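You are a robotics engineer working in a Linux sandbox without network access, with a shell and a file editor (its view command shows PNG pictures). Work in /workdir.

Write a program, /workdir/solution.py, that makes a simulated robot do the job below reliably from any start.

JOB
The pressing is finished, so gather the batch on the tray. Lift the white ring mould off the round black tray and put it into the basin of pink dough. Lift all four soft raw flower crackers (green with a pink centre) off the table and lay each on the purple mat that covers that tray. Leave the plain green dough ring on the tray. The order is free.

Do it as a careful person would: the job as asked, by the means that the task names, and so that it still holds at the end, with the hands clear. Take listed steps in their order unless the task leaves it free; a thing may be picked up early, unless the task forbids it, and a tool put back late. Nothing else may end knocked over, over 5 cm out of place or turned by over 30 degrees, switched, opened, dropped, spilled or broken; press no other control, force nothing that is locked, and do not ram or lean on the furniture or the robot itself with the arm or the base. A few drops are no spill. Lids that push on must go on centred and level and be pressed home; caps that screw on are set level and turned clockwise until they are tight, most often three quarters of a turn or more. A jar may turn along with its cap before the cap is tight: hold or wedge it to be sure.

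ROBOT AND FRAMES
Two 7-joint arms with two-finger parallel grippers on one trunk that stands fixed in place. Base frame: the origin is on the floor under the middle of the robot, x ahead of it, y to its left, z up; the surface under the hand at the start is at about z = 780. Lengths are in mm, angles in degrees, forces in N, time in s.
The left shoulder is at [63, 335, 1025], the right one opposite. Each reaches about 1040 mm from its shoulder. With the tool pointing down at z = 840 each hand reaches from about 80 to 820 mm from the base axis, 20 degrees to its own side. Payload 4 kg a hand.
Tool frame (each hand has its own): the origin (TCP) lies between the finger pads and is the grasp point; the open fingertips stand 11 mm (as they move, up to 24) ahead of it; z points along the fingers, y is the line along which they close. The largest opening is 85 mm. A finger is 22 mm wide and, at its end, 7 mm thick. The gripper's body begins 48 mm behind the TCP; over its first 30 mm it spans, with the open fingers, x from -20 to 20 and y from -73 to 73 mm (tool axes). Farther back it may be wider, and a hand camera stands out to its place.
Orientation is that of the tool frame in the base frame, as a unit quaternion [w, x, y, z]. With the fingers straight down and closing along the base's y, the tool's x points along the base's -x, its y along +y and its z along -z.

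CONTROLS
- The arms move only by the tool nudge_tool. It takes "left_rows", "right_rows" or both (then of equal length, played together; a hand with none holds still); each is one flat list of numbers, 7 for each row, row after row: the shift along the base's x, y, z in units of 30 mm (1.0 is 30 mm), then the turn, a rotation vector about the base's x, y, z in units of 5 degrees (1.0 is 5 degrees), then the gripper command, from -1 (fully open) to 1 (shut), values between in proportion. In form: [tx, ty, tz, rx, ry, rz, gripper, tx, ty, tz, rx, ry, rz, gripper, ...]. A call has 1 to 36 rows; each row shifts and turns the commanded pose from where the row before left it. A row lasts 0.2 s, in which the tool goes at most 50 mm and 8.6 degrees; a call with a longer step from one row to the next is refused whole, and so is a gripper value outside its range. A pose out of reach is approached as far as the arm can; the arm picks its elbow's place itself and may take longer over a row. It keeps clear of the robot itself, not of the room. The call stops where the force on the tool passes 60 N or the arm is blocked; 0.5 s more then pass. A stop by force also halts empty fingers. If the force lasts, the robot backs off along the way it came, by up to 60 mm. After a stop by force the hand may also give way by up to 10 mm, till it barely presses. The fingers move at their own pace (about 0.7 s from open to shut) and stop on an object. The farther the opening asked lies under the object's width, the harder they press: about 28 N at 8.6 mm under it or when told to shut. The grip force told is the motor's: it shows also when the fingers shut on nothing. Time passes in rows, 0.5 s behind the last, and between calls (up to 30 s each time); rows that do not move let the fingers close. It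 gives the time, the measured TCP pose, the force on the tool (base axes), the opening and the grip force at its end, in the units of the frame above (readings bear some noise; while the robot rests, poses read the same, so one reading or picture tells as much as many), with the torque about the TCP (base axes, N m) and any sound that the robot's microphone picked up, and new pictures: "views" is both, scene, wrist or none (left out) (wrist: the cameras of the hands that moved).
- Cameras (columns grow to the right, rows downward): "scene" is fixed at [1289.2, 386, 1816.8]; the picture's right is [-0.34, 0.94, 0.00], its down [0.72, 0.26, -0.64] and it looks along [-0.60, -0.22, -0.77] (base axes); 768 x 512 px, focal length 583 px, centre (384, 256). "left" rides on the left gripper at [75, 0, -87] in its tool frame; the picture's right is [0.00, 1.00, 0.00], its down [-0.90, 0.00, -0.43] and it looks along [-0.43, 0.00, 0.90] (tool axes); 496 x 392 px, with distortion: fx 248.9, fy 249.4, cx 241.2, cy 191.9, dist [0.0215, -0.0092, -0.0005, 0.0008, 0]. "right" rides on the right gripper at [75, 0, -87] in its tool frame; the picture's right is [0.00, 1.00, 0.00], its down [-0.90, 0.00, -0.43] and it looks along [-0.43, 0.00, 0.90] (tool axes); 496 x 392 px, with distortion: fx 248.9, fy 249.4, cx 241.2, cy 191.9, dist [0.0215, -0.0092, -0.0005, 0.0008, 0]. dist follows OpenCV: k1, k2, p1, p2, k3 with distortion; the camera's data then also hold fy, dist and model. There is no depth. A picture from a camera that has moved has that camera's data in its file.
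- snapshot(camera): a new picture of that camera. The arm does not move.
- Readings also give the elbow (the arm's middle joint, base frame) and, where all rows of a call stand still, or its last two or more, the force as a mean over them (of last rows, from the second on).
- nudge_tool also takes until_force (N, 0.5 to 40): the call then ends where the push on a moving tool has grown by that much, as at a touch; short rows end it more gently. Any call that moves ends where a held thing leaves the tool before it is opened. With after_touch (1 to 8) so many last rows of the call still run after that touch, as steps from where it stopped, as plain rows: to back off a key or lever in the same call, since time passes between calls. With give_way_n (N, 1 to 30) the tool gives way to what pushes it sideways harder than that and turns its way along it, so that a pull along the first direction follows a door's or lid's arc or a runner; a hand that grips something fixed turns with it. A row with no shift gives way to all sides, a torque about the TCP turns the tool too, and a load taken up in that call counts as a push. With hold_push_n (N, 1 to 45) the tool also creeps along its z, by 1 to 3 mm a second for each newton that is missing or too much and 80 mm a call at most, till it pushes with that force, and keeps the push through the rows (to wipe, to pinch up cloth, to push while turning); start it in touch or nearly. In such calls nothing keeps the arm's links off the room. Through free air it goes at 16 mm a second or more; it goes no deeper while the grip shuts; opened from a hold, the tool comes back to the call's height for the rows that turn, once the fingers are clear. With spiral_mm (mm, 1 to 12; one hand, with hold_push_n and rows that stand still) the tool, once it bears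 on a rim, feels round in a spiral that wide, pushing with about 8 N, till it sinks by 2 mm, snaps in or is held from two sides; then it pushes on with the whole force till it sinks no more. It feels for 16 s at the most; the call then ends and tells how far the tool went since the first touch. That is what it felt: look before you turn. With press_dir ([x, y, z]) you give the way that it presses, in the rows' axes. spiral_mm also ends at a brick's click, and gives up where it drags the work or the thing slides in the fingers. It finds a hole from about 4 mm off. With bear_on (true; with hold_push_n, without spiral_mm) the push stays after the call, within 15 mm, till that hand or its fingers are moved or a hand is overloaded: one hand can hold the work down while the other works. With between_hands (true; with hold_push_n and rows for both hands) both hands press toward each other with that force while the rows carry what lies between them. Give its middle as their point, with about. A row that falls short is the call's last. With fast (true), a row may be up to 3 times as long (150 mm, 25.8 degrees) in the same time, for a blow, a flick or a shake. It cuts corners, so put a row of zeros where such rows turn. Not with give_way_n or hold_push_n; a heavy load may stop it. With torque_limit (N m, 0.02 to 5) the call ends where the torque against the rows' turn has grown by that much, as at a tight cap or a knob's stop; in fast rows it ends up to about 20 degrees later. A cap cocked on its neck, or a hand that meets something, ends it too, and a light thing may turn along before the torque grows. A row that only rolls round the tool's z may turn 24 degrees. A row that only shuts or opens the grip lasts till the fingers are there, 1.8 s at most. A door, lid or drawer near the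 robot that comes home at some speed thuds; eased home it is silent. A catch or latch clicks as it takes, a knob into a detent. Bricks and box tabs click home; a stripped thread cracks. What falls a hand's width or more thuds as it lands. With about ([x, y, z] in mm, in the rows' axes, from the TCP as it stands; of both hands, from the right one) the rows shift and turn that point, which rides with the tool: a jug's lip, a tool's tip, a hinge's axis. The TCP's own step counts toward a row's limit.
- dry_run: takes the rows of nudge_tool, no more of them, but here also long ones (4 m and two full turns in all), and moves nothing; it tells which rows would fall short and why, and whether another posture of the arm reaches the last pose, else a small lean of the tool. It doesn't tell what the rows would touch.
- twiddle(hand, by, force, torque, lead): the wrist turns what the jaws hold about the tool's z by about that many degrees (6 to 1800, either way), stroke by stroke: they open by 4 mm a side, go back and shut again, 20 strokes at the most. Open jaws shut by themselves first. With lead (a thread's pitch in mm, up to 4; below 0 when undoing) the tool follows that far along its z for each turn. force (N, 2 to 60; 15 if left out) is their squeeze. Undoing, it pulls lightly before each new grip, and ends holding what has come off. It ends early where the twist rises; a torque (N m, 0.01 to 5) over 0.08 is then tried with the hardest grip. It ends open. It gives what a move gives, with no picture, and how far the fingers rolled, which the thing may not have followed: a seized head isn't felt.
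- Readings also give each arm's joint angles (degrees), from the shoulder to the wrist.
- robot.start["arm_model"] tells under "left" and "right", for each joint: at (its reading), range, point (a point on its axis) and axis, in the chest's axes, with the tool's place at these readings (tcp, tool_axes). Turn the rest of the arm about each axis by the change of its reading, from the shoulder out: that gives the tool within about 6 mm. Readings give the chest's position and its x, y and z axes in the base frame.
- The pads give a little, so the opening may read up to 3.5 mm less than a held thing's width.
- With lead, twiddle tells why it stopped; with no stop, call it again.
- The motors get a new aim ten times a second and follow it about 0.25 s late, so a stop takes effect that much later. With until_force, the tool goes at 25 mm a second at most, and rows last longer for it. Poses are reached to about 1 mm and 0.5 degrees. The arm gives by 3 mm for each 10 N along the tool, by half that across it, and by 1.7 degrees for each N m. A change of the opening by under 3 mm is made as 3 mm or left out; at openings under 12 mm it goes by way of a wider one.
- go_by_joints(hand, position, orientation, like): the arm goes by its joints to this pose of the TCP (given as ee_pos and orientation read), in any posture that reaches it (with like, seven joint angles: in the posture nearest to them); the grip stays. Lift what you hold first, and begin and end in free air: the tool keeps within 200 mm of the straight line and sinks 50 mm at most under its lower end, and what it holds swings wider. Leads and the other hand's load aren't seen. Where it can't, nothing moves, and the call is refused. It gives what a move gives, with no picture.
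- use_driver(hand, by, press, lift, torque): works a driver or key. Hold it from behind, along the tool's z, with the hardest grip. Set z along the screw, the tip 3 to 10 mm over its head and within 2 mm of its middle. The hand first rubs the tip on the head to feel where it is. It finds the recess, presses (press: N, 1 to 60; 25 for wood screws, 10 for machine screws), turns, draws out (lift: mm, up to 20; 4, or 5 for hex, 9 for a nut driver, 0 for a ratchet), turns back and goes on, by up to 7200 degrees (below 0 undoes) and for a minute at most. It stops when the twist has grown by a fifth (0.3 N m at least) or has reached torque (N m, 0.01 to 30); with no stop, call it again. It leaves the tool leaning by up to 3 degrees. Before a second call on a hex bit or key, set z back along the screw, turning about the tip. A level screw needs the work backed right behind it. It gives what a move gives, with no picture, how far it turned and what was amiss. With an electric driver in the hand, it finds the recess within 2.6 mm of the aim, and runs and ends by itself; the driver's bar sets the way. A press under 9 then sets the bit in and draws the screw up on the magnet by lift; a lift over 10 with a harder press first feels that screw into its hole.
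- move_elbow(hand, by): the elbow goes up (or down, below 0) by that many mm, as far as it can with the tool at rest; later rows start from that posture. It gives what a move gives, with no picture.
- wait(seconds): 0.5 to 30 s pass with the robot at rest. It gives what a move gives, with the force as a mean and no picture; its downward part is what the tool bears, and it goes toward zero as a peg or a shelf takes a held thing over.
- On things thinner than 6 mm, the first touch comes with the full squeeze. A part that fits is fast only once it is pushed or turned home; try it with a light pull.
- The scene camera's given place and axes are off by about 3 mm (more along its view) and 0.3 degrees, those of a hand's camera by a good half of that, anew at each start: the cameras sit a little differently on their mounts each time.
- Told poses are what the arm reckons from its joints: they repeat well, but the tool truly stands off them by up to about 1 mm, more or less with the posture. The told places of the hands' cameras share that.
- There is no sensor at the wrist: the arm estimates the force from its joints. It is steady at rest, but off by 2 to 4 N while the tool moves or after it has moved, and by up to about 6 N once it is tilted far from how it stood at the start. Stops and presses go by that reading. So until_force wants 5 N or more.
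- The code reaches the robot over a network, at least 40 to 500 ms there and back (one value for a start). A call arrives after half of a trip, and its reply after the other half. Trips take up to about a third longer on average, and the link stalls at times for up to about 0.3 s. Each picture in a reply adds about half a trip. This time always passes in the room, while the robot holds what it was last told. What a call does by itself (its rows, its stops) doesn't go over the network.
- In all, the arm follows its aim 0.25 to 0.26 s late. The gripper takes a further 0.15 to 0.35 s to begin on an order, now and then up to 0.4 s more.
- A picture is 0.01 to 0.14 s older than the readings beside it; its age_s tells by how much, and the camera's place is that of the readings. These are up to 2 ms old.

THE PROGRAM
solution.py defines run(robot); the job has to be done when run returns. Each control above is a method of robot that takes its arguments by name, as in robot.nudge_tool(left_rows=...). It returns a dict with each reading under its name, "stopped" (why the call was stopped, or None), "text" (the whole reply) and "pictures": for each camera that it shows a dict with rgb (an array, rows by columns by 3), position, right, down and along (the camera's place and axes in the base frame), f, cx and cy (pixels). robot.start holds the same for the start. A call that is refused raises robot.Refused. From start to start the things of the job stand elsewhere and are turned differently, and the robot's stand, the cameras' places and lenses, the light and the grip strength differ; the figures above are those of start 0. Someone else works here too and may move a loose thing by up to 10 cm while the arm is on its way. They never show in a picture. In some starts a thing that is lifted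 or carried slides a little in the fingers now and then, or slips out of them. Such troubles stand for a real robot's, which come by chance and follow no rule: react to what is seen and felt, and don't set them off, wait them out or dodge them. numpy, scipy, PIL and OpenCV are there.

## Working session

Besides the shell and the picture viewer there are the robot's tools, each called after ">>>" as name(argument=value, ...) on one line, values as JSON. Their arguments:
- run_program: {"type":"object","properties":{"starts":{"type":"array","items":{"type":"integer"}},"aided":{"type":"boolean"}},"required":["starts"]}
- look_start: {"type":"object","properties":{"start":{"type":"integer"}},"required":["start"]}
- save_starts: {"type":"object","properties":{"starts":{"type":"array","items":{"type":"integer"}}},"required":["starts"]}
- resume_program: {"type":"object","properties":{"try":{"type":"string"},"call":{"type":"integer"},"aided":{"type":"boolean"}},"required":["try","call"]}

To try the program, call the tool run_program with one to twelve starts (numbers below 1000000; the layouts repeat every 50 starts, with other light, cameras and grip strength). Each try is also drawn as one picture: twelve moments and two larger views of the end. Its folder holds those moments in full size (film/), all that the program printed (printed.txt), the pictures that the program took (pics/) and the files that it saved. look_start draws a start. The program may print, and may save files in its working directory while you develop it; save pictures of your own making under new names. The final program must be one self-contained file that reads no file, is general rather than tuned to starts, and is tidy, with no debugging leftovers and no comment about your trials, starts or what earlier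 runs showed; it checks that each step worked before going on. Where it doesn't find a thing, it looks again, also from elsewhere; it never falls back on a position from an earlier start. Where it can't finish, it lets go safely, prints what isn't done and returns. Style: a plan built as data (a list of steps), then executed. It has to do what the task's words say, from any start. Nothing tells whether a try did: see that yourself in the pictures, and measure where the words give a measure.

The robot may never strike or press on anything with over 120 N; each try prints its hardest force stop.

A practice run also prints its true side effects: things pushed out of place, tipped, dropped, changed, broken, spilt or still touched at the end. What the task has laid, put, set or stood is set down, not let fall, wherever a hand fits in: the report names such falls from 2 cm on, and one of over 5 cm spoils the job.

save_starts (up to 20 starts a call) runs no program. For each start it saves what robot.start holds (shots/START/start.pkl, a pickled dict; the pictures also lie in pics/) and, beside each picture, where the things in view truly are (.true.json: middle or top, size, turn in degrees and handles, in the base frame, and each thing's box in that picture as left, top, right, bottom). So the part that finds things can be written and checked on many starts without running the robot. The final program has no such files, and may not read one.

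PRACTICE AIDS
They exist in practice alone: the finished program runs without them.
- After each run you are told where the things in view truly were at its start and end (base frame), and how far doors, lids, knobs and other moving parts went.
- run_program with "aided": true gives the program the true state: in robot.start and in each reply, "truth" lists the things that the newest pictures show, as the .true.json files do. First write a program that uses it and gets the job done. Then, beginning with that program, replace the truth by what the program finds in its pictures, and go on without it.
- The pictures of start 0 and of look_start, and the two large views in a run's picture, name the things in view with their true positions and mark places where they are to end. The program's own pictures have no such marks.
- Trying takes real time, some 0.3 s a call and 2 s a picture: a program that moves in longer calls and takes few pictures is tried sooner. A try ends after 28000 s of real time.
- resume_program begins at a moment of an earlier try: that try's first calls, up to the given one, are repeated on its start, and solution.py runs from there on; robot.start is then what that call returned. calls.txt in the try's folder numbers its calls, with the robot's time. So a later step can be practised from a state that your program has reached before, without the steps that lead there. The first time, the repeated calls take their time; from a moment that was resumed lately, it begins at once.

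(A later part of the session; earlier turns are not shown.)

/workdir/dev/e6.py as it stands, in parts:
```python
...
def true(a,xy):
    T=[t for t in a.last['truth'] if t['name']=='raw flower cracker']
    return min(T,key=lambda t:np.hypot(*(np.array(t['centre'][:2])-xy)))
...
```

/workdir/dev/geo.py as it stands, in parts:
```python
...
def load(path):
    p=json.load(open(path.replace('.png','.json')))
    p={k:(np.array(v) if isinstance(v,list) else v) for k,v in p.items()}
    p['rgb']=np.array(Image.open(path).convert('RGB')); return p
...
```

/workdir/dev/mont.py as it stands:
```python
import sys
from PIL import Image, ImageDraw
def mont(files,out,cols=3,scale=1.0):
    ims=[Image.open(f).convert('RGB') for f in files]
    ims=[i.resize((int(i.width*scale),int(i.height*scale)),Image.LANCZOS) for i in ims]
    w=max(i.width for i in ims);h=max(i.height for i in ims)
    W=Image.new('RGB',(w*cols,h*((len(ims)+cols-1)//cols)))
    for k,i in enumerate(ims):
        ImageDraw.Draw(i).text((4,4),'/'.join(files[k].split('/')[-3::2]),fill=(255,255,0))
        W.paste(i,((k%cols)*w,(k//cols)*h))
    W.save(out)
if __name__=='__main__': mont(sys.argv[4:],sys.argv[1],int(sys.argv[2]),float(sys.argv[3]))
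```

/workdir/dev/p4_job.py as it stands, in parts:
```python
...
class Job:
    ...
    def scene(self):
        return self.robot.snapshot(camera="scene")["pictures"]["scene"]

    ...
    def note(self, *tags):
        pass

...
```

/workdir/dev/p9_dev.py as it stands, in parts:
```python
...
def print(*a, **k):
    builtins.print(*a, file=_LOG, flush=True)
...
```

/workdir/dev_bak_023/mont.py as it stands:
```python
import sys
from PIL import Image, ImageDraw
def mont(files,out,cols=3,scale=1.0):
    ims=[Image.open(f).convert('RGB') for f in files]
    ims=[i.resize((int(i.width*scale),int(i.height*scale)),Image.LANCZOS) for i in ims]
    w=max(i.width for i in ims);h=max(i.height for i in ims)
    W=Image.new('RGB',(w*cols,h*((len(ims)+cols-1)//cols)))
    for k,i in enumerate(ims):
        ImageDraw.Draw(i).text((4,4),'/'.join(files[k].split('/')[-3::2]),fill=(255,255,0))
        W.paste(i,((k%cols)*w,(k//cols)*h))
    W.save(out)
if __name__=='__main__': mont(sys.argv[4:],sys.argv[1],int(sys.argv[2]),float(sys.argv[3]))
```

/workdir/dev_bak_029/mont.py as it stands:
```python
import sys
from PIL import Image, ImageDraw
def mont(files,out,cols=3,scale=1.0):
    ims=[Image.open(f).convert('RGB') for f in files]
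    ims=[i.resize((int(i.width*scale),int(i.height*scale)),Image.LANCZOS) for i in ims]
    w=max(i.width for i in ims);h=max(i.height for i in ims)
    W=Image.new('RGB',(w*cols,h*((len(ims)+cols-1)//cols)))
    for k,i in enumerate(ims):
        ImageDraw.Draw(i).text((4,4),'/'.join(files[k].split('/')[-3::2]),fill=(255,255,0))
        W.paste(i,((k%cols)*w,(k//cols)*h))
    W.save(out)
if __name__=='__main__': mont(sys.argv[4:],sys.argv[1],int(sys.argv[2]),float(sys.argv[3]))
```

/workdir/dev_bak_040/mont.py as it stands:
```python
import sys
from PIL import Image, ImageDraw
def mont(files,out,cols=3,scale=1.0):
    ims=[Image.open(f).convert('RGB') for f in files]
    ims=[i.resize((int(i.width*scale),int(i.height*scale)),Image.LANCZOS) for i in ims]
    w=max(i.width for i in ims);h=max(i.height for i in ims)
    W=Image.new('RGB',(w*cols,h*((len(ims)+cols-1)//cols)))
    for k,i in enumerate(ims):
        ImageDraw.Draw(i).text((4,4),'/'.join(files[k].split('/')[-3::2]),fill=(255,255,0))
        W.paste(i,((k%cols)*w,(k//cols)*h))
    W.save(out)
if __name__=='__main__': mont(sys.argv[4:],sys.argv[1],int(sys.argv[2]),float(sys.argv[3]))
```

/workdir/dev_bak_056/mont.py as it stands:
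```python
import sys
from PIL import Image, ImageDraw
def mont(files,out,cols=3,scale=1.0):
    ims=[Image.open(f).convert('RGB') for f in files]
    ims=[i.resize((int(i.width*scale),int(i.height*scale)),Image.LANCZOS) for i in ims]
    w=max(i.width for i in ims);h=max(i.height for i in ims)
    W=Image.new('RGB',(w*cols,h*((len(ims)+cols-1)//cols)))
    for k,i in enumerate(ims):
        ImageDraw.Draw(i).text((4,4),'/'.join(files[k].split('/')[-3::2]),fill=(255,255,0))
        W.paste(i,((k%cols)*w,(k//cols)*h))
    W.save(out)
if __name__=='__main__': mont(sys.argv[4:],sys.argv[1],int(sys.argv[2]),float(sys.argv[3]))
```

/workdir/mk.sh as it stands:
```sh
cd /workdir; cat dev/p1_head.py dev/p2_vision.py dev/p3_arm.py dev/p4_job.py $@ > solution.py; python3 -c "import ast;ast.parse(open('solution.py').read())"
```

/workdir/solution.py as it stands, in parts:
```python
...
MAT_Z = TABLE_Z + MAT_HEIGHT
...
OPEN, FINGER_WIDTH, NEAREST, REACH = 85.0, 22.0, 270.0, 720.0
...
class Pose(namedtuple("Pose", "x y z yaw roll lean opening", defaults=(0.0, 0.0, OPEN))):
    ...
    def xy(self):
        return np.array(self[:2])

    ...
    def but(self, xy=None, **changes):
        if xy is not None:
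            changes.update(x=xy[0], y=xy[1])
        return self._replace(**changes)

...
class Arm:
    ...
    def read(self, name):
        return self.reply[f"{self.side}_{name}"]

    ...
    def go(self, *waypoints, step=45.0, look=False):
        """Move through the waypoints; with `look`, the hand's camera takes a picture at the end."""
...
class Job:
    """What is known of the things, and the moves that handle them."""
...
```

View /workdir/v/a.png

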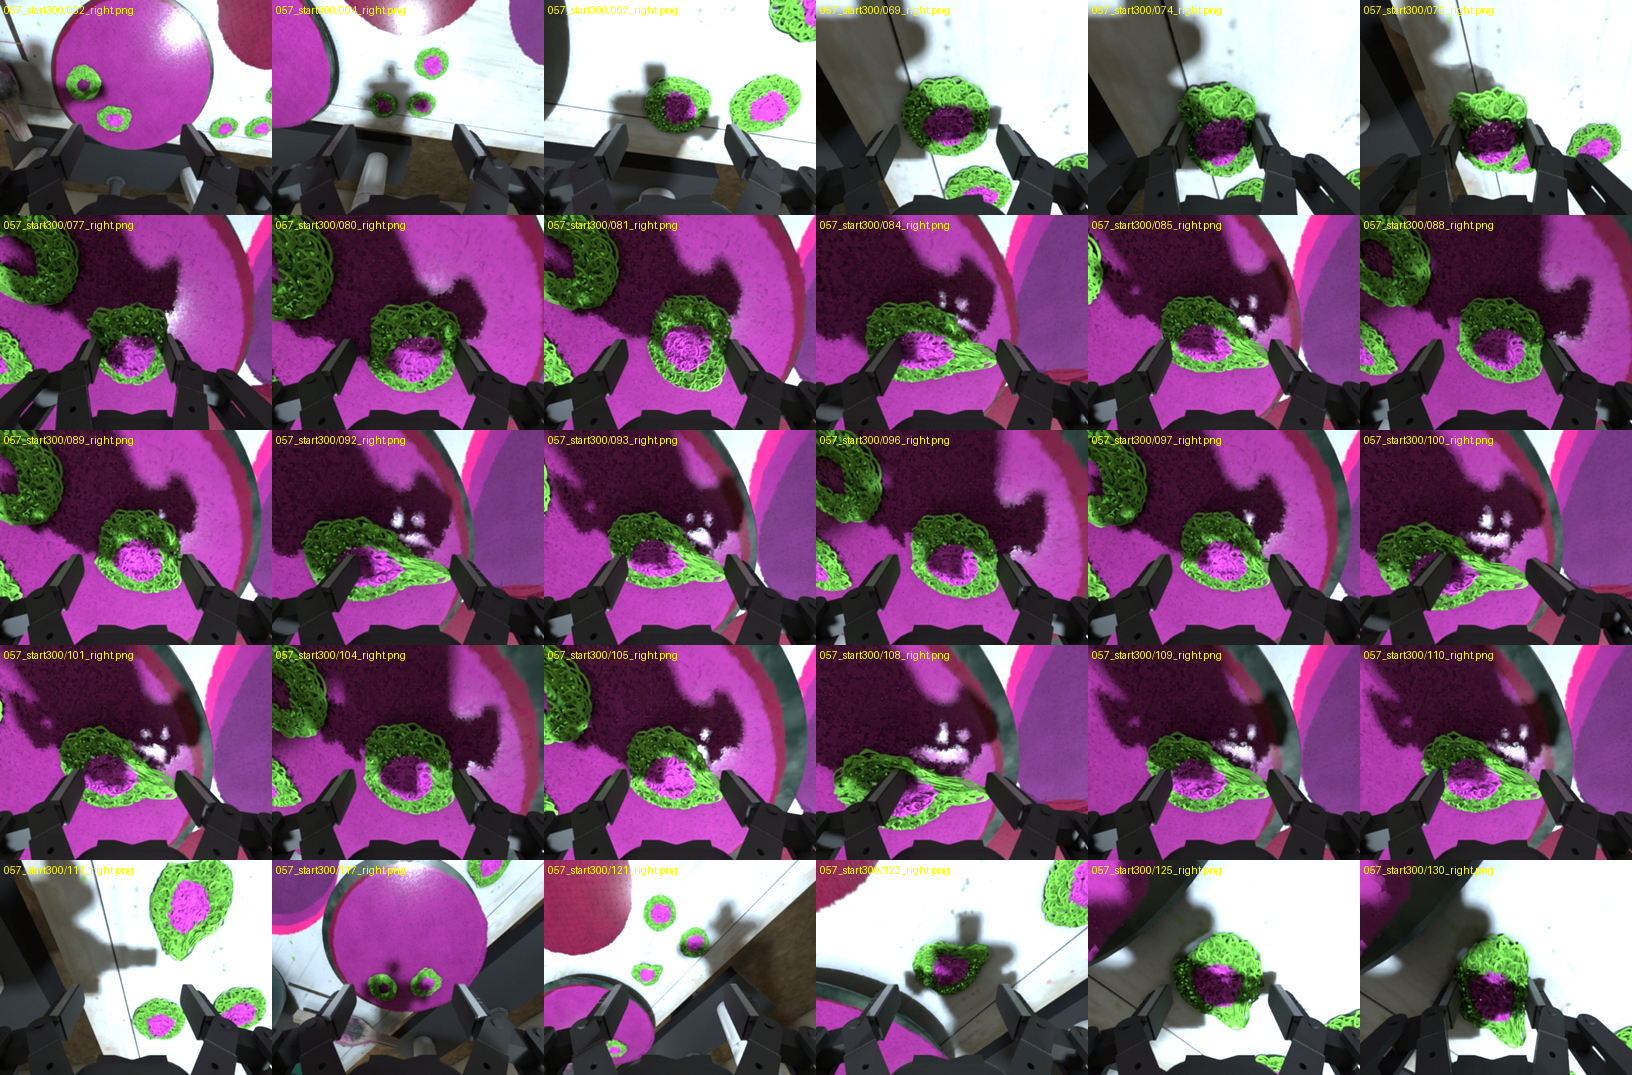

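```bash
cd /workdir; cat dev/t_sag.py; echo ------; cat dev/t_hook.py; echo ------; cat dev/sweep.py | head -80; echo -----; cat dev/p8_exp.py | head -120; ls runs | cut -d_ -f1 | uniq -c | tr '\n' ' '
```

```text
import glob,re,sys
for d in sorted(sum([glob.glob(f'runs/{r}_*') for r in sys.argv[1:]],[])):
    try: L=open(d+'/log.txt').read().splitlines()
    except: continue
    out=[];cur=None;push=''
    for l in L:
        w=l.split()
        if l.startswith('  PUSH'): push=w[1].replace('.0','')
        if l.startswith('  felt'):
            nums=l.split('[')[0].split()
            cur=dict(p=push,yaw=float(nums[-1]),side=int(nums[3]),rel=[],n='',top=None,op=''); out.append(cur)
        elif cur is None: continue
        elif l.startswith('  jaws') and 'rel' in w and not cur['op']: cur['rel'].append(round(float(w[w.index('rel')+1])))
        elif l.startswith('  open') and 'top' in w: cur['op']='o%.0f'%(float(w[w.index('top')+1])-836)
        elif l.startswith('  strip'): cur['n']+='+' if float(w[3])>0 else '-'
        elif l.startswith('Setback'): cur['n']+='S'
        elif l.startswith('Not done'): cur['n']+='FAIL'
        elif l.startswith('  raised') and 'top' in w: cur['top']=float(w[w.index('top')+1])-836
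    print(d[5:].replace('_start','/').ljust(8),' | '.join('%s y%.0f %s %s %s %s'%(c['p'],c['yaw'],str(c['rel']).replace(' ',''),c['op'],c['n'],'' if c['top'] is None else 't%.0f'%c['top']) for c in out))
------
import glob,re,sys
import numpy as np
for d in sorted(sum([glob.glob(f'runs/{r}_*') for r in sys.argv[1:]],[])):
    out=[];cur=None;push=''
    try: L=open(d+'/log.txt').read().splitlines()
    except: continue
    for l in L:
        w=l.split()
        if l.startswith('  PUSH'): push='P'+w[1]+' '
        if l.startswith('  felt'):
            nums=l.split('[')[0].split()
            cur=dict(w=float(nums[-2]),yaw=float(nums[-1]),side=int(nums[3]),st=[],j=None,top=None,p=push); out.append(cur)
        elif cur is None: continue
        elif l.startswith('  jaws') and cur['j'] is None: cur['j']=(float(w[4]),float(w[5]))
        elif l.startswith('  strip'): cur['st'].append(round(float(w[3])))
        elif l.startswith('  raised') and 'top' in w: cur['top']=float(w[w.index('top')+1])-836
    print(d[5:].replace('_start','/').ljust(8),' | '.join('%s%.0f y%.0f%s %s %s %s'%(c['p'],c['w'],c['yaw'],'+' if c['side']>0 else '-','%.0f,%.0f'%(c['j'][0]*100,c['j'][1]*100) if c['j'] else '',str(c['st']).replace(' ',''),'' if c['top'] is None else 't%.0f'%c['top']) for c in out))
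------
import sys,json,glob; sys.path.insert(0,'dev')
from geo import *
pics=[]
for s in range(20):
    T=json.load(open(f'shots/{s}/pics/000_scene.true.json'))['things']
    b=[t for t in T if t['name']=='pink dough basin']
    if not b: continue
    p=load(f'shots/{s}/pics/000_scene.png'); p['position']=p['position']-np.array([*b[0]['centre'][:2],0])
    if p['position'][2]>1800 and np.hypot(*p['position'][:2])<650: pics.append(p)
for f in ('043','045','046'):
    p=load(f'runs/003_start0/pics/{f}_left.png'); p['position']=p['position']-np.array([784,450,0]); pics.append(p)
print(len(pics))
zs=np.arange(780,960,3.)
cost=[]
for z in zs:
    I=[]
    for p in pics:
        o=ortho(p,(0,0),230,z,2).astype(np.float32); m=o.sum(2)>0
        o=np.log(o+20); o=o-cv2.GaussianBlur(o,(0,0),8); o[~m]=np.nan; I.append(o)
    I=np.array(I); c=np.nanmean(np.abs(I-np.nanmedian(I,0)),0).sum(2)/(np.nanmean(np.abs(I),0).sum(2)+.03)
    cost.append(cv2.GaussianBlur(np.nan_to_num(c,nan=1),(0,0),3))
Z=zs[np.argmin(cost,0)]
np.set_printoptions(linewidth=200)
print('y   ',(np.arange(35,200,10)*2-229))
for i in range(25,200,8): print('%4d'%(i*2-229),Z[i,35:200:10].astype(int))
out=[ortho(pics[-1],(0,0),230,z,0.7) for z in (787,835,946)]
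for o in out:
    for r in (100,120,214): cv2.circle(o,(328,328),int(r/.7),(255,255,0),1)
    cv2.circle(o,(328,328),3,(255,255,0),-1)
Image.fromarray(np.hstack(out)).save('v/a.png')
-----


def run(robot):
    job = Job(robot); arm = job.right
    arm.pose = arm.pose.but(yaw=arm.pose.yaw % 360, opening=OPEN)
    if arm.pose.yaw < 95: arm.pose = arm.pose.but(yaw=arm.pose.yaw + 360)
    job.tray = arm.pose.xy.copy()
    surface = MAT_Z
    arm.go(arm.pose, look=True); job.note("start")
    side = job.caught_finger(surface, None)
    for k in ORDER:
        job.strip(side * k, surface)
        if job.caught_finger(surface, None) is None: break
      1 002       1 003       1 004       1 005       2 006       1 007       2 008       1 009       1 010       4 011       1 012       2 013       1 014       1 015       2 016       4 017       1 018       1 019       6 020       8 021       2 022       6 023       5 024       6 025       5 026       8 027       1 029       6 033       1 034       1 035       8 036       1 037       1 038       1 039       1 040       1 041       1 042       1 043       1 044       1 045       1 046       9 047       1 048       1 049       1 050       1 051       1 052       1 053       1 054       1 055       9 056      10 057 
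```

```bash
cd /workdir; for i in 1 2 3 4 5 6; do echo "=== e$i"; head -c 1800 dev/e$i.py; done; ls shots/0 shots/0/pics; python3 -c "
import json,glob
d=json.load(open(glob.glob('shots/0/pics/*scene.true.json')[0]))
for t in (d if isinstance(d,list) else d.get('things',d)):
    if 'cracker' in t['name']: print(t)
"
```

```text
=== e1
def run(robot):
    s=R(robot)
    print(type(robot.start.get('truth')), str(robot.start.get('truth'))[:300])
    s.go('right',[485,-306,900],down(0),views='wrist')
    print(s.last['text'])
    s.go('right',[500,-306,830],down(0),views='wrist')
    s.go('right',[425,-306,830],down(0,(0,-30,0)),views='wrist')
    s.go('right',[485,-306,900],down(0),views='none')
    s.go('right',[420,-380,900],down(0),views='none')
    s.go('right',[420,-380,830],down(0),w=85)
    for w in (85,70,55,40,20,0):
        s.go('right',w=w,n=5)
        s.go('right',[420,-380,780],step=3,until_force=6,tag='touch %d'%w,views='wrist' if w in(85,0) else 'none')
        s.last=robot.wait(seconds=0.5); s.show('right','wait')
        s.go('right',[420,-380,815])
    s.go('right',[400,-380,1100],w=85)
    s.go('left',[484,21,950],down(0),views='wrist')
    s.go('left',[600,300,1150],down(0),views='wrist')
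    s.go('left',[750,430,1100],down(0),views='both')
    s.go('left',[800,450,1050],down(0,(0,-15,0)),views='both')
    print(s.last['text'])
=== e2
def cr(s):
    for t in s.things('raw flower cracker'):
        if np.hypot(*(np.array(t['centre'][:2])-s.pos('right')[:2]))<70: print('    TRUE',t['centre'],t['corners'],t['top_z'])
def run(robot):
    s=R(robot); h='right'
    c=np.array([479,-307.])
    s.go(h,[*c,850],down(80))
    s.go(h,[*c,810],down(80),views='wrist'); cr(s)
    s.go(h,[*c,788],step=2,until_force=5,views='wrist',tag='touch'); cr(s)
    z0=s.pos(h)[2]-tip(85)
    print('tipz',z0)
    z0=781
    for w in (80,75,70,65,60,50):
        s.go(h,[*c,z0+tip(w)],w=w,n=3,views='wrist',tag='w%d'%w); cr(s)
    s.go(h,[*c,850],step=8,views='both',tag='lift'); cr(s)
    s.go(h,[*c,900],step=10,views='both',tag='lift'); cr(s)
    s.go(h,[*c,z0+tip(50)+2],step=10,views='both',tag='lower'); cr(s)
    s.go(h,w=85,n=4,views='wrist'); cr(s)
    s.go(h,[*c,850],step=8,views='both',tag='lift'); cr(s)
=== e3
def cr(s):
    for t in s.things('raw flower cracker'):
        if np.hypot(*(np.array(t['centre'][:2])-s.pos('right')[:2]))<70: print('    TRUE',t['centre'],t['corners'],t['top_z'])
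def g(w): return 1-2*w/85
def ramp(w0,w1,n):
    ws=np.linspace(w0,w1,n+1); rows=[]
    for a,b in zip(ws,ws[1:]): rows+=[0,0,float(tip(b)-tip(a))/30,0,0,0,float(g(b))]
    return rows
def run(robot):
    s=R(robot); h='right'
    for c,yaw,w in [((479,-307),80,62),((500,-446),90,68),((347,-328),90,65),((369,-445),125,58)]:
        print('=====',c,w)
        s.go(h,[*c,850],down(yaw))
        s.go(h,[*c,810],down(yaw),views='wrist'); cr(s)
        s.go(h,[*c,788],step=2,until_force=5,tag='touch')
        s.go(h,[*c,781+11.5],n=2)
        s.raw(h,ramp(85,w,6),views='wrist',tag='shut'); s.w[h]=w; cr(s)
        s.go(h,[*c,880],step=10,tag='lift')
        s.raw(h,[1,0,0,0,0,0,g(w)]*2+[-1,0,0,0,0,0,g(w)]*2,views='wrist',tag='shake'); cr(s)
        s.go(h,[*c,782+tip(w)],step=10,tag='lower')
        s.raw(h,ramp(w,85,7),views='wrist',tag='open'); s.w[h]=85; cr(s)
        s.go(h,[*c,812],step=5,views='wrist',tag='lift'); cr(s)
        s.go(h,[*c,860],step=10)
=== e4
def run(robot):
    s=R(robot); h='right'
    W={450.0:0}
    ws=(60,60,60,60) if abs(robot.start['left_ee_pos'][0]-457.0)<0.3 else (52,52,52,52)
    off=np.array(s.things('round footed tray')[0]['centre'][:2])-[449,8]
    for (c,yaw),w in zip([((479,-308),80),((500,-447),90),((347,-328),90),((369,-445),125)],ws):
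        c=np.array(c)+off
        print('=====',c,w)
        s.go(h,[*c,850],down(yaw),w=85)
        s.go(h,[*c,803],down(yaw))
        s.go(h,[*c,786],step=2,until_force=5,tag='touch')
        z0=s.pos(h)[2]-11
        s.raw(h,[0,0,-1/30,0,0,0,-1]+ramp(85,w,6),views='wrist',tag='shut'); s.w[h]=w; cr(s)
        s.go(h,[*c,z0+tip(w)+30],step=5,tag='lift',views='wrist'); cr(s)
        s.last=robot.wait(seconds=6)
        s.raw(h,[0,0,0.3,0,0,0,g(w)]*1+[0,0,-0.3,0,0,0,g(w)]*1+[.5,0,0,0,0,0,g(w)]*2+[-.5,0,0,0,0,0,g(w)]*2,views='wrist',tag='shake'); cr(s)
        s.go(h,[*c,z0+tip(w)+0.5],step=6,tag='lower')
        s.raw(h,ramp(w,85,6),views='wrist',tag='open'); s.w[h]=85; cr(s)
        s.go(h,[*c,812],step=5,views='wrist',tag='lift'); cr(s)
        s.go(h,[*c,860],step=10)
=== e5
LOG=open('trials.txt','a')
def log(*a): print(*a,file=LOG,flush=True)
def true(a,xy):
    T=[t for t in a.last['truth'] if t['name']=='raw flower cracker']
    return min(T,key=lambda t:np.hypot(*(np.array(t['centre'][:2])-xy)))
def rel(a):
    t=true(a,a.p[:2]); tz=a.get('ee_pos')[2]-tip(a.get('width'))
    return '%5.1f/%4.1f'%(t['centre'][2]-tz,np.hypot(*(np.array(t['centre'][:2])-a.p[:2])))
def trial(a,k,c,yaw,w,views='none'):
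    q=pointing(yaw)
    pic=a.go([*c,865],q,OPEN,views='wrist')['pictures']['right']
    P=outline(pic,c); u=np.array([-np.sin(np.radians(yaw)),np.cos(np.radians(yaw))]); v=np.array([u[1],-u[0]])
    c=P.mean(0); band=P[np.abs((P-c)@v)<12]@u; c=c+u*((band.max()+band.min())/2-c@u); wid=np.ptp(band)
    a.go([*c,803]); a.go([*c,786],step=3,until_force=5)
    z0=a.get('ee_pos')[2]-11
    a.play(a.jaw(w,6,dz=-0.7),views=views); gf=a.get('gripper_force'); r0=rel(a)
    top=a.p+[0,0,32]
    a.go(top,step=7,views=views); r1=rel(a); gf1=a.get('gripper_force')
    rs=[]
    for i in range(2):
        if a.last['stopped']: break
        a.play([(top+[0,10*(1-np.cos(t)),0],q,w) for t in np.linspace(0,2*np.pi,11)[1:]]); rs.append(rel(a))
    dropped=true(a,c)['centre'][2]<790 and true(a,c)['top_z']<796
    if dropped:
        a.go([*c,865],w=OPEN); log(k,'yaw',yaw,'w',w,'wid %.0f z0 %.1f gf'%(wid,z0),gf,gf1,r0,r1,*rs,'DROPPED'); return np.array(true(a,c)['centre'][:2])
    a.go([*c,z0+tip(w)+1],step=7)
    a.play(a.jaw(OPEN,5),views=views); r3=rel(a)
    a.go([*c,806],step=4,views=views); t1=true(a,c)
    a.go([*c,820],step=4); t2=true(a,c)
    log(k,'yaw',yaw,'w',w,'wid %.0f z0 %.1f gf'%(wid,z0),gf,gf1,r0,r1,*rs,'| open',r3,'z',t1['centre'][2],t2['centre'][2],'STUCK' if t1['centre'][2]>786 else '')
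    if t2['centre'][2]>786:
        for i in range(3):
 === e6
LOG=open('trials.txt','a')
def log(*a): print(*a,file=LOG,flush=True)
def true(a,xy):
    T=[t for t in a.last['truth'] if t['name']=='raw flower cracker']
    return min(T,key=lambda t:np.hypot(*(np.array(t['centre'][:2])-xy)))
def rel(a):
    t=true(a,a.p[:2]); tz=a.get('ee_pos')[2]-tip(a.get('width'))
    return '%5.1f'%(t['centre'][2]-tz)
def strip(a,c,u,z0):
    t=true(a,c); side=np.sign((np.array(t['centre'][:2])-c)@u); u3=np.array([*u,0])*side
    p=np.array([*c,z0+tip(85)+24]); a.go(p,step=5,views='wrist')
    w=52; path=[(p+u3*(85-x)/2+[0,0,tip(x)-tip(85)],a.q,x) for x in np.linspace(85,w,7)[1:]]
    a.play(path,views='wrist')
    a.go([*a.p[:2],z0+tip(w)+8],step=4,views='wrist'); f=a.get('wrist_force')[2]
    p=a.p; a.play([(p+u3*(x-w)/2+[0,0,tip(x)-tip(w)],a.q,x) for x in np.linspace(w,85,7)[1:]],views='wrist')
    a.go(a.p+[0,0,18],step=4,views='wrist'); t=true(a,c)
    log('      strip side',side,'F',f,'->',t['centre'],t['top_z'])
def trial(a,k,c,home,yaw,w,w2,views='none'):
    q=pointing(yaw)
    pic=a.go([*c,865],q,OPEN,views='wrist')['pictures']['right']
    c,E=outline(pic,c); u=np.array([-np.sin(np.radians(yaw)),np.cos(np.radians(yaw))]); v=np.array([u[1],-u[0]])
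    band=E[np.abs((E-c)@v)<12]@u; c=c+u*((band.max()+band.min())/2-c@u); wid=np.ptp(band)
    a.go([*c,803]); a.go([*c,786],step=3,until_force=5)
    z0=a.get('ee_pos')[2]-11; a.p[:2]=c
    a.play(a.jaw(w,6,dz=-0.7),views=views); gf=a.get('gripper_force'); r0=rel(a)
    top=np.array([*home,a.p[2]+32]); path=a.line([*c,top[2]],step=8)
    path=[(P+[0,0,tip(x)-tip(w)],Q,x) for (P,Q,_),x in zip(path,np.linspace(w,w2,len(path)))]; top[2]=path[-1][0][2]; w1,w=w,w2
    a.play(path,views=views); r1=rel(a); gf1=a.get('gripper_force')
    a.play([(top+[0,10*(1-np.cos(t)),0],q,w) for t in np.linspace(0shots/0:
pics
start.pkl

shots/0/pics:
000_left.json
000_left.png
000_left.true.json
000_right.json
000_right.png
000_right.true.json
000_scene.json
000_scene.png
000_scene.true.json
{'name': 'raw flower cracker', 'centre': [352.0, -335.0, 784.0], 'corners': [[382.0, -355.0, 781.0], [375.0, -297.0, 781.0], [313.0, -319.0, 785.0], [321.0, -360.0, 782.0]], 'top_z': 792.0, 'box': [226, 164, 264, 188]}
{'name': 'raw flower cracker', 'centre': [361.0, -449.0, 784.0], 'corners': [[403.0, -430.0, 785.0], [359.0, -411.0, 784.0], [330.0, -452.0, 784.0], [382.0, -491.0, 784.0]], 'top_z': 793.0, 'box': [181, 160, 219, 184]}
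{'name': 'raw flower cracker', 'centre': [485.0, -306.0, 785.0], 'corners': [[520.0, -301.0, 781.0], [480.0, -270.0, 784.0], [440.0, -308.0, 784.0], [479.0, -350.0, 784.0]], 'top_z': 792.0, 'box': [207, 198, 247, 226]}
{'name': 'raw flower cracker', 'centre': [500.0, -449.0, 784.0], 'corners': [[531.0, -480.0, 784.0], [527.0, -420.0, 784.0], [464.0, -430.0, 781.0], [472.0, -482.0, 784.0]], 'top_z': 793.0, 'box': [153, 191, 194, 217]}
```

```bash
cd /workdir; python3 dev/t_hook.py 023 024 025 026 029 033 036 047 056 2>&1 | cut -c1-260; python3 - <<'P'
import json,glob,numpy as np
# yaw of each grip in 057 and number of pictures over the tray
for d in sorted(glob.glob('runs/057_*')):
    out=[];prev=None
    for f in sorted(glob.glob(d+'/pics/*_right.json')):
        j=json.load(open(f)); p=j['position']; r=j['right']
        yaw=(np.degrees(np.arctan2(r[1],r[0]))-90)%360
        if 884<p[2]<892: out.append([round(yaw),0])
        elif out and 935<p[2]<975 and p[1]>-190: out[-1][1]+=1
    print(d[5:],out)
P
```

```text
023/15   
023/16   88 y260+ 95,95 [-1] t11 | 88 y250+ 100,100 []  | 88 y130+ 83,79 [-12] t12 | 88 y270+ 100,95 []  | 87 y150+ 100,94 [-2] t14 | 85 y110+ 98,77 [-7] t13
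023/17   
023/18   
023/19   
023/4    85 y260+ 97,90 []  | 77 y260+ 93,92 [7] t11 | 84 y250+ 100,100 []  | 80 y130+ 98,100 [] 
024/15   91 y270+ 87,96 [8] t11 | 89 y250+ 86,100 []  | 79 y270+ 88,80 [10] t12 | 90 y130+ 71,80 []  | 90 y100- 96,100 [-7,1,-15] t12 | 85 y140+ 81,100 [3] t12
024/17   87 y260+ 94,90 []  | 77 y250+ 29,100 [10] t-45 | 86 y260+ 100,94 [0] t12 | 87 y130+ 95,68 []  | 96 y270- 91,54 [4,8] t-45 | 86 y270+ 100,94 [-9] t12 | 84 y280-  []  | 84 y280-  []  | 104 y120- 86,100 [4] t11 | 94 y260+ 0,0 []  | 81 y280+ 48,0 []  | 90
024/18   88 y130+ 100,97 []  | 86 y260+ 100,99 [7] t13 | 86 y140+ 84,90 []  | 86 y270+ 100,84 []  | 91 y140+ 100,95 [-7] t17 | 74 y130+  []  | 88 y190+  [] 
024/19   87 y260+ 95,98 []  | 85 y260+ 100,94 [2] t12 | 87 y130+ 88,68 []  | 86 y270+ 100,92 [-9] t12 | 76 y260+ 86,96 [-1] t11
024/4    86 y130+ 85,74 []  | 84 y260+ 99,86 [0] t12 | 85 y130+ 100,96 []  | 82 y250+ 95,99 [10,8] t50 | 76 y100+  []  | 92 y250+ 100,88 [-10] t12 | 76 y100+ 85,74 []  | 70 y190+ 100,99 [-11] t12
025/15   91 y260+ 87,89 []  | 81 y260+ 87,88 [-1] t11 | 89 y260+ 99,92 []  | 91 y130+ 74,80 [-14] t12 | 87 y250+ 100,98 [6,-15,7,-16,-1] t47 | 77 y100+ 93,71 [] 
025/17   87 y260+ 97,95 []  | 86 y260+ 100,86 [9,-15] t19 | 87 y130+ 83,78 []  | 92 y260+ 100,100 [-9] t29 | 86 y270+ 100,94 [-12] t12 | 80 y230+  []  | 78 y250+ 94,100 [-8,6,-21] t17
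025/18   86 y260+ 71,59 []  | 86 y260+ 100,97 [-8] t13 | 87 y130+ 78,81 []  | 87 y160+ 100,98 []  | 83 y250+ 100,95 [8] t11 | 96 y160+ 79,98 [-4] t29
025/19   88 y130+ 98,81 []  | 89 y210+ 89,92 [0] t12 | 86 y260+ 100,94 []  | 87 y130+ 78,78 [3] t12 | 83 y270+ 100,97 [-10,19] t12 | 90 y160+ 100,67 [10] t12
025/4    85 y260+ 97,96 []  | 84 y260+ 99,82 [2] t36 | 79 y130+ 99,100 []  | 82 y250+ 98,97 [11] t12 | 81 y270+ 97,100 [0] t21
025/6    87 y260+ 96,95 []  | 87 y100+ 100,100 [2] t37 | 94 y130+  []  | 87 y150- 87,97 []  | 83 y130+ 97,96 [-8,-9,-9,-9,-9]  | 86 y260+ 100,95 [1,-6] t15 | 87 y130+ 83,79 [5] t14 | 101 y130+  []  | 85 y190+ 66,78 [-7] t25 | 81 y240+ 98,97 []  | 85 y100+ 99,1
026/15   90 y260+ 84,93 []  | 89 y260+ 99,91 [11] t12 | 91 y130+ 76,74 []  | 87 y260+ 100,93 [1] t11 | 88 y140+ 99,100 [6,-48] t12 | 87 y150- 100,51 [11] t11
026/17   87 y260+ 96,95 [-2] t-44 | 81 y100+ 100,97 [12] t11 | 86 y260+ 99,92 []  | 86 y130+ 83,77 [-10] t12 | 86 y270+ 100,90 [-8,8,-12,9,-3,-5,2,-15,-9,12,1,-15,-6,-5] t11 | 81 y100+ 50,70 [13] t12
026/18   86 y260+  []  | 87 y130+ 99,97 []  | 98 y100+ 98,95 [5] t14 | 86 y250+  []  | 84 y260- 100,99 []  | 87 y130+ 72,80 [-15] t12 | 85 y220+ 99,99 [9] t13 | 87 y110- 86,95 [2] t12
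026/19   87 y260+ 96,95 [4] t-45 | 83 y270+ 94,99 [0] t11 | 86 y110+ 72,95 []  | 86 y130+ 83,70 [-12] t12 | 84 y100+ 98,97 [8] t12 | 80 y140+ 76,88 [1] t11
026/4    86 y260+ 96,92 [-4] t-45 | 81 y100+ 100,97 [-5] t11 | 84 y100+ 99,46 []  | 82 y120+ 100,100 [-4,4,-8,-9] t50 | 80 y130+ 99,100 [3] t12 | 82 y250+ 99,98 [10] t11 | 81 y230+  []  | 81 y230- 99,96 [5] t17
029/103  93 y260+ 92,99 [-1] t11 | 92 y270+ 99,60 [-4] t30 | 91 y260+ 100,81 [10] t12
033/102  P4 88 y260+ 89,91 [5] t11 | P12 88 y280+ 100,85 [5] t12 | P4 87 y260+ 100,100 [-2] t12 | P12 87 y130+ 77,86 [-13] t12
033/103  P4 92 y260+ 90,100 [1] t11 | P12 92 y110+ 90,99 [4] t12 | P4 90 y100+ 90,46 [7] t12 | P12 92 y130+ 72,75 [-14] t12
033/106  P12 88 y260+ 97,89 [7] t11 | P4 88 y270+ 100,87 [5] t12 | P12 87 y260+ 93,99 [7] t12 | P4 88 y130+ 78,79 [-13] t12
033/116  P4 90 y260+ 91,95 [-2] t11 | P12 88 y260+ 100,96 [1] t11 | P4 88 y270+ 100,91 [-4] t11 | P12 89 y130+ 69,83 [-14] t12
033/15   P4 91 y260+ 87,92 [-11] t11 | P12 89 y260+ 98,94 [-2,43] t12 | P4 90 y130+ 83,71 [8] t12 | P12 90 y270+ 99,71 [-15] t11
033/55   P4 91 y260+ 87,96 [-1] t11 | P12 90 y270+ 100,92 [-17] t11 | P4 90 y260+ 99,97 [-8] t12 | P12 90 y130+ 71,83 [-15] t12
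036/102  P6 89 y130+ 99,92 [9] t11 | P6 86 y270+ 100,88 [-5] t11 | P6 87 y260+ 95,97 [8] t13 | P6 87 y130+ 83,78 [-13] t12
036/103  P6 93 y130+ 100,82 [11] t11 | P6 92 y270+ 100,92 [-5,25,-41,14,-45,12] t16 | P6 90 y250+ 96,93 [2] t12 | P6 92 y130+ 74,77 [6] t12
036/158  P6 89 y260+ 97,94 [-9] t11 | P6 88 y260+ 100,93 [-8] t12 | P6 88 y130+ 88,78 [7] t12 | P6 89 y270+ 100,95 [-9] t11
036/168  P6 86 y260+ 92,85 [7] t11 | P6 86 y270+ 100,99 [-1] t13 | P6 86 y130+ 73,79 [-15] t12 | P6 86 y270+ 100,81 [-12] t11
036/209  P6 89 y130+ 97,82 [10] t11 | P6 88 y100- 100,80 [11,-10,-1,17,-69] t17 | P6 87 y260+ 99,97 [8] t12 | P6 88 y130+ 84,68 [-8] t12 | P6 90 y180+ 88,100 [3] t21
036/211  P6 88 y260+ 90,86 [-10] t11 | P6 87 y260+ 97,99 [8] t12 | P6 87 y130+ 73,79 [5] t12 | P6 87 y270+ 99,61 [0] t12
036/214  P6 86 y260+ 99,94 [-7] t11 | P6 85 y250+ 96,96 [-11] t13 | P6 85 y120+ 93,71 [-9] t12 | P6 85 y270+ 100,94 [8,-7] t13
036/267  P6 91 y260+ 88,90 [-6] t11 | P6 88 y260+ 91,97 [7] t13 | P6 89 y270+ 100,92 [-5] t11 | P6 90 y130+ 62,81 [-16] t12
047/102  P61.0 88 y260+ 96,88 [1] t11 | P64.0 87 y270+ 100,84 [-1] t11 | P67.0 87 y260+ 100,98 [1] t12 | P61.0 88 y120+ 78,85 [] t13
047/103  P67.0 94 y130+ 95,95 [1] t-42 | P61.0 88 y120- 100,100 [1] t13 | P64.0 92 y100+ 99,100 []  | P67.0 92 y270+ 100,100 [1] t12 | P61.0 92 y130+ 84,83 [-1] t12 | P64.0 92 y150+ 100,78 []  | P67.0 94 y180+ 100,100 [] 
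047/158  P67.0 89 y260+ 99,87 [-1] t11 | P61.0 88 y260+ 99,97 [1] t12 | P64.0 89 y130+ 95,84 [-1] t11 | P67.0 88 y270+ 100,96 []  | P64.0 86 y250+ 100,95 [-1] t11
047/168  P67.0 87 y260+ 98,81 []  | P61.0 85 y110+ 97,93 [1] t11 | P64.0 85 y260+ 99,99 [1] t12 | P67.0 86 y130+ 97,72 [] t-43 | P61.0 82 y130- 73,81 [] t13 | P64.0 86 y260+ 100,95 [] 
047/209  P61.0 89 y260+ 97,92 [] t12 | P64.0 88 y270+ 100,96 [1,1,-1,-1,-1,1] t35 | P67.0 88 y260+ 99,100 [] t13 | P61.0 89 y150+ 100,71 [-1] t12 | P64.0 98 y160+ 96,97 []  | P67.0 90 y180- 92,100 [1,-1,-1,-1] t12
047/211  P61.0 87 y260+ 96,77 [-1] t11 | P64.0 87 y260+ 100,97 [1] t12 | P67.0 87 y130+ 95,72 [1,-1] t12 | P61.0 87 y270+ 100,79 [1,1] t12
047/214  P64.0 86 y100+ 90,92 [-1,-1] t17 | P67.0 85 y260+ 94,100 [1] t12 | P61.0 86 y130+ 85,47 [-1,1] t-36 | P64.0 99 y220+ 83,86 [] t-36 | P67.0 67 y130+ 3,74 [] t-37 | P61.0 82 y270+ 99,95 [] t12 | P64.0 66 y130- 66,61 []  | P67.0 76 y130- 97,79 []  | P61.
047/267  P61.0 91 y260+ 91,86 [] t12 | P64.0 89 y260+ 100,100 [1] t12 | P67.0 90 y270+ 100,91 [1] t21 | P61.0 90 y130+ 80,86 [-1] t11
047/55   P64.0 91 y260+ 98,91 [] t12 | P67.0 90 y270+ 100,92 [1,1,1,1,-1,1] t-28 | P64.0 83 y230- 97,93 [-1,1] t-35 | P67.0 89 y260+ 100,100 [-1] t11 | P61.0 91 y130+ 76,88 [-1] t12 | P64.0 89 y190+ 79,100 [1,-1,1,-1,-1,1,-1,1,-1,1,1,-1,-1,1,1,-1,-1,1,1,-1,-1,
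056/102  P51.0 88 y260+ 90,92 [-1] t12 | P54.5 88 y260+ 99,96 [1] t12 | P57.5 86 y260+ 92,98 [] t14 | P51.0 87 y130+ 65,62 [-1] t13
056/103  P57.5 93 y130+ 100,83 [1] t11 | P51.0 92 y110+ 86,94 [1] t12 | P54.5 92 y260+ 99,72 [1] t12 | P57.5 92 y130+ 77,80 [1] t12
056/158  P57.5 89 y260+ 94,92 [-1] t11 | P51.0 87 y260+ 94,92 [] t17 | P54.5 89 y130+ 74,64 [] t15 | P57.5 89 y260+ 100,93 [1] t11
056/168  P57.5 87 y260+ 95,88 [] t12 | P51.0 85 y260+ 96,95 [-1] t13 | P54.5 86 y130+ 70,76 [1] t12 | P57.5 87 y110- 90,99 [] t15
056/209  P51.0 89 y260+ 95,96 [-1] t12 | P54.5 91 y170+ 89,100 [1] t12 | P57.5 87 y260+ 99,86 [1] t12 | P51.0 88 y130+ 84,54 [1] t18 | P54.5 89 y110+ 70,98 [-1,1] t14
056/211  P51.0 88 y260+ 84,85 [-1] t12 | P54.5 87 y260+ 86,97 [1] t13 | P57.5 87 y130+ 70,83 [-1] t12 | P51.0 88 y260+ 98,93 [1] t12
056/214  P54.5 87 y130+ 89,65 [-1] t12 | P57.5 85 y260+ 96,87 [1] t13 | P51.0 86 y120+ 78,57 [-1] t13 | P54.5 86 y110- 96,100 [] t15
056/267  P51.0 91 y260+ 86,94 [-1] t12 | P54.5 88 y260+ 86,94 [] t15 | P57.5 91 y110- 81,100 [] t14 | P51.0 89 y130+ 50,76 [] t17
056/55   P54.5 92 y130+ 100,79 [1] t12 | P57.5 91 y110+ 90,100 [] t14 | P51.0 90 y260+ 86,93 [-1] t13 | P54.5 91 y130+ 60,72 [1] t13
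057_start300 [[260, 5], [260, 18], [230, 3], [260, 3], [130, 5]]
057_start301 [[260, 5], [140, 5], [260, 5], [110, 3]]
057_start304 [[260, 4], [260, 5], [130, 5], [240, 5]]
057_start306 [[130, 5], [110, 3], [260, 5], [140, 3]]
057_start307 [[260, 4], [260, 3], [130, 5], [260, 5]]
057_start310 [[260, 3], [110, 3], [260, 5], [130, 3]]
057_start312 [[260, 6], [260, 5], [130, 0], [110, 3]]
057_start313 [[130, 5], [260, 3], [129, 5], [260, 5]]
057_start316 [[130, 5], [130, 3], [260, 3], [260, 5]]
057_start319 [[130, 5], [260, 5], [130, 3], [110, 3]]
```

```bash
cd /workdir; sed -n 50,100p runs/057_start300/calls.txt | tr '\n' ';'; echo; for n in 074 076 077 080 081 084 085 088 089 092 110 111; do python3 -c "
import json;d=json.load(open('runs/057_start300/pics/${n}_right.json'));print('$n',d['position'],d['right'],[ (k,d[k]) for k in d if 'time' in k])"; done; head -3 runs/057_start300/calls.txt; cat dev/ed.py
```

```text
50 113.8 s dry_run;51 116.1 s nudge_tool;52 116.6 s dry_run;53 119.9 s nudge_tool;54 121.3 s nudge_tool;55 123.2 s nudge_tool;56 126.1 s nudge_tool;57 128.6 s nudge_tool;58 131.2 s nudge_tool;59 134.7 s nudge_tool;60 136.8 s nudge_tool;61 139.0 s nudge_tool;62 140.9 s nudge_tool;63 146.9 s nudge_tool;64 150.2 s nudge_tool;65 152.0 s nudge_tool;66 158.0 s nudge_tool;67 161.3 s nudge_tool;68 163.0 s nudge_tool;69 169.0 s nudge_tool;70 172.3 s nudge_tool;71 174.1 s nudge_tool;72 180.2 s nudge_tool;73 183.4 s nudge_tool;74 185.1 s nudge_tool;75 191.2 s nudge_tool;76 194.4 s nudge_tool;77 196.2 s nudge_tool;78 202.3 s nudge_tool;79 205.5 s nudge_tool;80 207.4 s nudge_tool;81 213.4 s nudge_tool;82 216.7 s nudge_tool;83 218.4 s nudge_tool;84 219.6 s nudge_tool;85 224.2 s nudge_tool;86 225.5 s go_by_joints;87 227.6 s nudge_tool;88 231.8 s go_by_joints;89 232.1 s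 dry_run;90 235.4 s nudge_tool;91 241.8 s go_by_joints;92 242.2 s dry_run;93 244.8 s nudge_tool;94 245.8 s dry_run;95 248.3 s nudge_tool;96 248.9 s dry_run;97 252.9 s nudge_tool;98 254.4 s nudge_tool;99 256.3 s nudge_tool;100 259.2 s nudge_tool;
074 [354.1, -250.4, 887.7] [0.9857, -0.1684, 0.0009] []
076 [353.9, -250.8, 968.6] [0.9857, -0.1682, 0.0014] []
077 [537.1, 122.6, 967.2] [0.9857, -0.1684, -0.0006] []
080 [536.9, 122.6, 936.1] [0.9857, -0.1685, -0.0007] []
081 [537.1, 122.6, 958.7] [0.9858, -0.1681, -0.0009] []
084 [566.9, 117.6, 948.9] [0.9641, -0.17, 0.2042] []
085 [586.2, 112.8, 958.3] [0.9859, -0.167, -0.0043] []
088 [556.7, 119.5, 948.2] [0.9649, -0.1638, -0.2053] []
089 [537.0, 121.7, 958.1] [0.9855, -0.1693, 0.0033] []
092 [566.5, 117.4, 949.1] [0.9646, -0.1688, 0.2026] []
110 [585.7, 113.4, 958.1] [0.985, -0.1722, 0.0001] []
111 [357.1, -252.5, 957.6] [0.985, -0.1728, 0.0006] []
1 7.0 s go_by_joints
2 14.1 s go_by_joints
3 14.4 s snapshot
def sub(f,a,b):
    s=open(f).read(); assert s.count(a)==1,(f,a,s.count(a)); open(f,'w').write(s.replace(a,b))
H,V,A,J='dev/p1_head.py','dev/p2_vision.py','dev/p3_arm.py','dev/p4_job.py'
```

```bash
cd /workdir; cp solution.py dev_bak_056/solution_057.py; cat > dev/p8_exp.py <<'P'


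def start(robot):
    job = Job(robot); arm = job.right
    arm.pose = arm.pose.but(yaw=arm.pose.yaw % 360, opening=float(np.clip(round(arm.read("width")), 0, 85)))
    if arm.pose.opening > 83: arm.pose = arm.pose.but(opening=OPEN)
    if arm.pose.yaw < 95: arm.pose = arm.pose.but(yaw=arm.pose.yaw + 360)
    job.tray = arm.pose.xy.copy()
    arm.go(arm.pose, look=True); job.note("start")
    return job, arm
P
cat > dev/x1.py <<'P'

def run(robot):
    job, arm = start(robot)
    for h in (36, 48, 60, 72, 84, 96):
        arm.go(arm.pose.but(z=MAT_Z + h), step=4, look=True); job.note("raised", h)
    for k in range(3):
        arm.go(*[arm.pose] * 15, look=True); job.note("wait", k)
P
sh mk.sh dev/p9_dev.py dev/p8_exp.py dev/x1.py
```

```text
(no output)
```

>>> resume_program(try="057_start300", call=62, aided=true)

```text
start 300: the program ran to its end; ended at 165 s after 10 calls; force stops 0; side effects: raw is still touched; picture: runs/058_start300/film.png
truly, at the start (base frame, mm): ring mould middle [484.0, 21.0, 842.0], turned 107.0 degrees; pink dough basin middle [784.0, 450.0, 863.0], turned -90.0 degrees; raw flower cracker middle [352.0, -335.0, 784.0]; round tray top top [449.0, 8.0, 832.0], turned -90.0 degrees; raw flower cracker middle [361.0, -449.0, 784.0]; raw flower cracker middle [485.0, -306.0, 785.0]; raw flower cracker middle [500.0, -449.0, 784.0]; net mat middle [439.0, 2.0, 835.0], its own corners [[301.0, 143.0, 835.0], [301.0, -135.0, 835.0], [561.0, -152.0, 835.0], [578.0, 141.0, 835.0]], 100% lying open; net mat middle [448.0, 8.0, 834.0], its own corners [[318.0, 157.0, 834.0], [296.0, -124.0, 834.0], [578.0, -142.0, 834.0], [583.0, 154.0, 834.0]], 100% lying open; net mat middle [453.0, 12.0, 833.0], its own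 corners [[311.0, 158.0, 833.0], [320.0, -144.0, 833.0], [595.0, -134.0, 833.0], [585.0, 166.0, 833.0]], 100% lying open; round footed tray middle [449.0, 8.0, 806.0], turned -90.0 degrees; green dough ring middle [436.0, 141.0, 839.0]
truly, at the end (base frame, mm): ring mould middle [846.0, 494.0, 793.0], turned 107.0 degrees; pink dough basin middle [784.0, 450.0, 863.0], turned -90.0 degrees; raw flower cracker middle [552.0, 30.0, 898.0]; round tray top top [449.0, 8.0, 832.0], turned -90.0 degrees; raw flower cracker middle [361.0, -449.0, 784.0]; raw flower cracker middle [360.0, 48.0, 841.0]; raw flower cracker middle [500.0, -449.0, 784.0]; net mat middle [454.0, 11.0, 833.0], its own corners [[311.0, 158.0, 833.0], [320.0, -144.0, 833.0], [596.0, -135.0, 833.0], [586.0, 166.0, 833.0]], 100% lying open; net mat middle [449.0, 7.0, 834.0], its own corners [[319.0, 157.0, 834.0], [296.0, -125.0, 834.0], [579.0, -143.0, 834.0], [583.0, 153.0, 834.0]], 100% lying open; net mat middle [439.0, 1.0, 835.0], its own corners [[301.0, 143.0, 835.0], [300.0, -135.0, 835.0], [560.0, -154.0, 835.0], [580.0, 139.0, 835.0]], 100% lying open; round footed tray middle [449.0, 8.0, 806.0], turned -90.0 degrees; green dough ring middle [437.0, 140.0, 839.0]; green dough paddle middle [366.0, 626.0, 932.0], turned 121.0 degrees; pink dough plunger middle [392.0, 409.0, 815.0], turned 16.0 degrees; pink dough press middle [388.0, 422.0, 813.0], turned 16.0 degrees; packing strap offcut middle [562.0, 336.0, 780.0], its own corners [[465.0, 319.0, 780.0], [459.0, 302.0, 780.0], [664.0, 355.0, 780.0], [660.0, 369.0, 780.0]], 100% lying open
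```

```bash
cd /workdir; cat runs/058_start300/log.txt; python3 dev/mont.py v/a.png 5 0.65 $(ls runs/058_start300/pics/*_right.png | tail -10)
```

```text
  start    t 142  ; w 85.2 gf 0.0 Fz -0.4 tipz 859.4 | z 851 top 870 rel -8.4 d 7 11 r 13
  raised   t 144 36 ; w 85.2 gf 0.0 Fz -1.8 tipz 870.6 | z 857 top 882 rel -13.6 d 8 13 r 15
  raised   t 146 48 ; w 85.2 gf 0.2 Fz -0.5 tipz 883.4 | z 863 top 894 rel -20.4 d 8 17 r 19
  raised   t 147 60 ; w 85.2 gf 0.1 Fz 0.2 tipz 895.2 | z 868 top 901 rel -27.2 d 9 24 r 25
  raised   t 149 72 ; w 85.2 gf 0.2 Fz -0.2 tipz 907.2 | z 876 top 912 rel -31.2 d 15 28 r 32
  raised   t 151 84 ; w 85.2 gf 0.0 Fz -0.4 tipz 919.2 | z 887 top 922 rel -32.2 d 12 30 r 32
  raised   t 152 96 ; w 85.2 gf 0.2 Fz -0.4 tipz 931.7 | z 899 top 935 rel -32.7 d 13 30 r 33
  wait     t 156 0 ; w 85.2 gf 0.1 Fz -0.5 tipz 931.5 | z 898 top 935 rel -33.5 d 13 30 r 33
  wait     t 160 1 ; w 85.2 gf 0.1 Fz -0.3 tipz 931.5 | z 898 top 935 rel -33.5 d 13 30 r 33
  wait     t 164 2 ; w 85.2 gf 0.0 Fz -0.5 tipz 931.5 | z 898 top 935 rel -33.5 d 13 30 r 33
```

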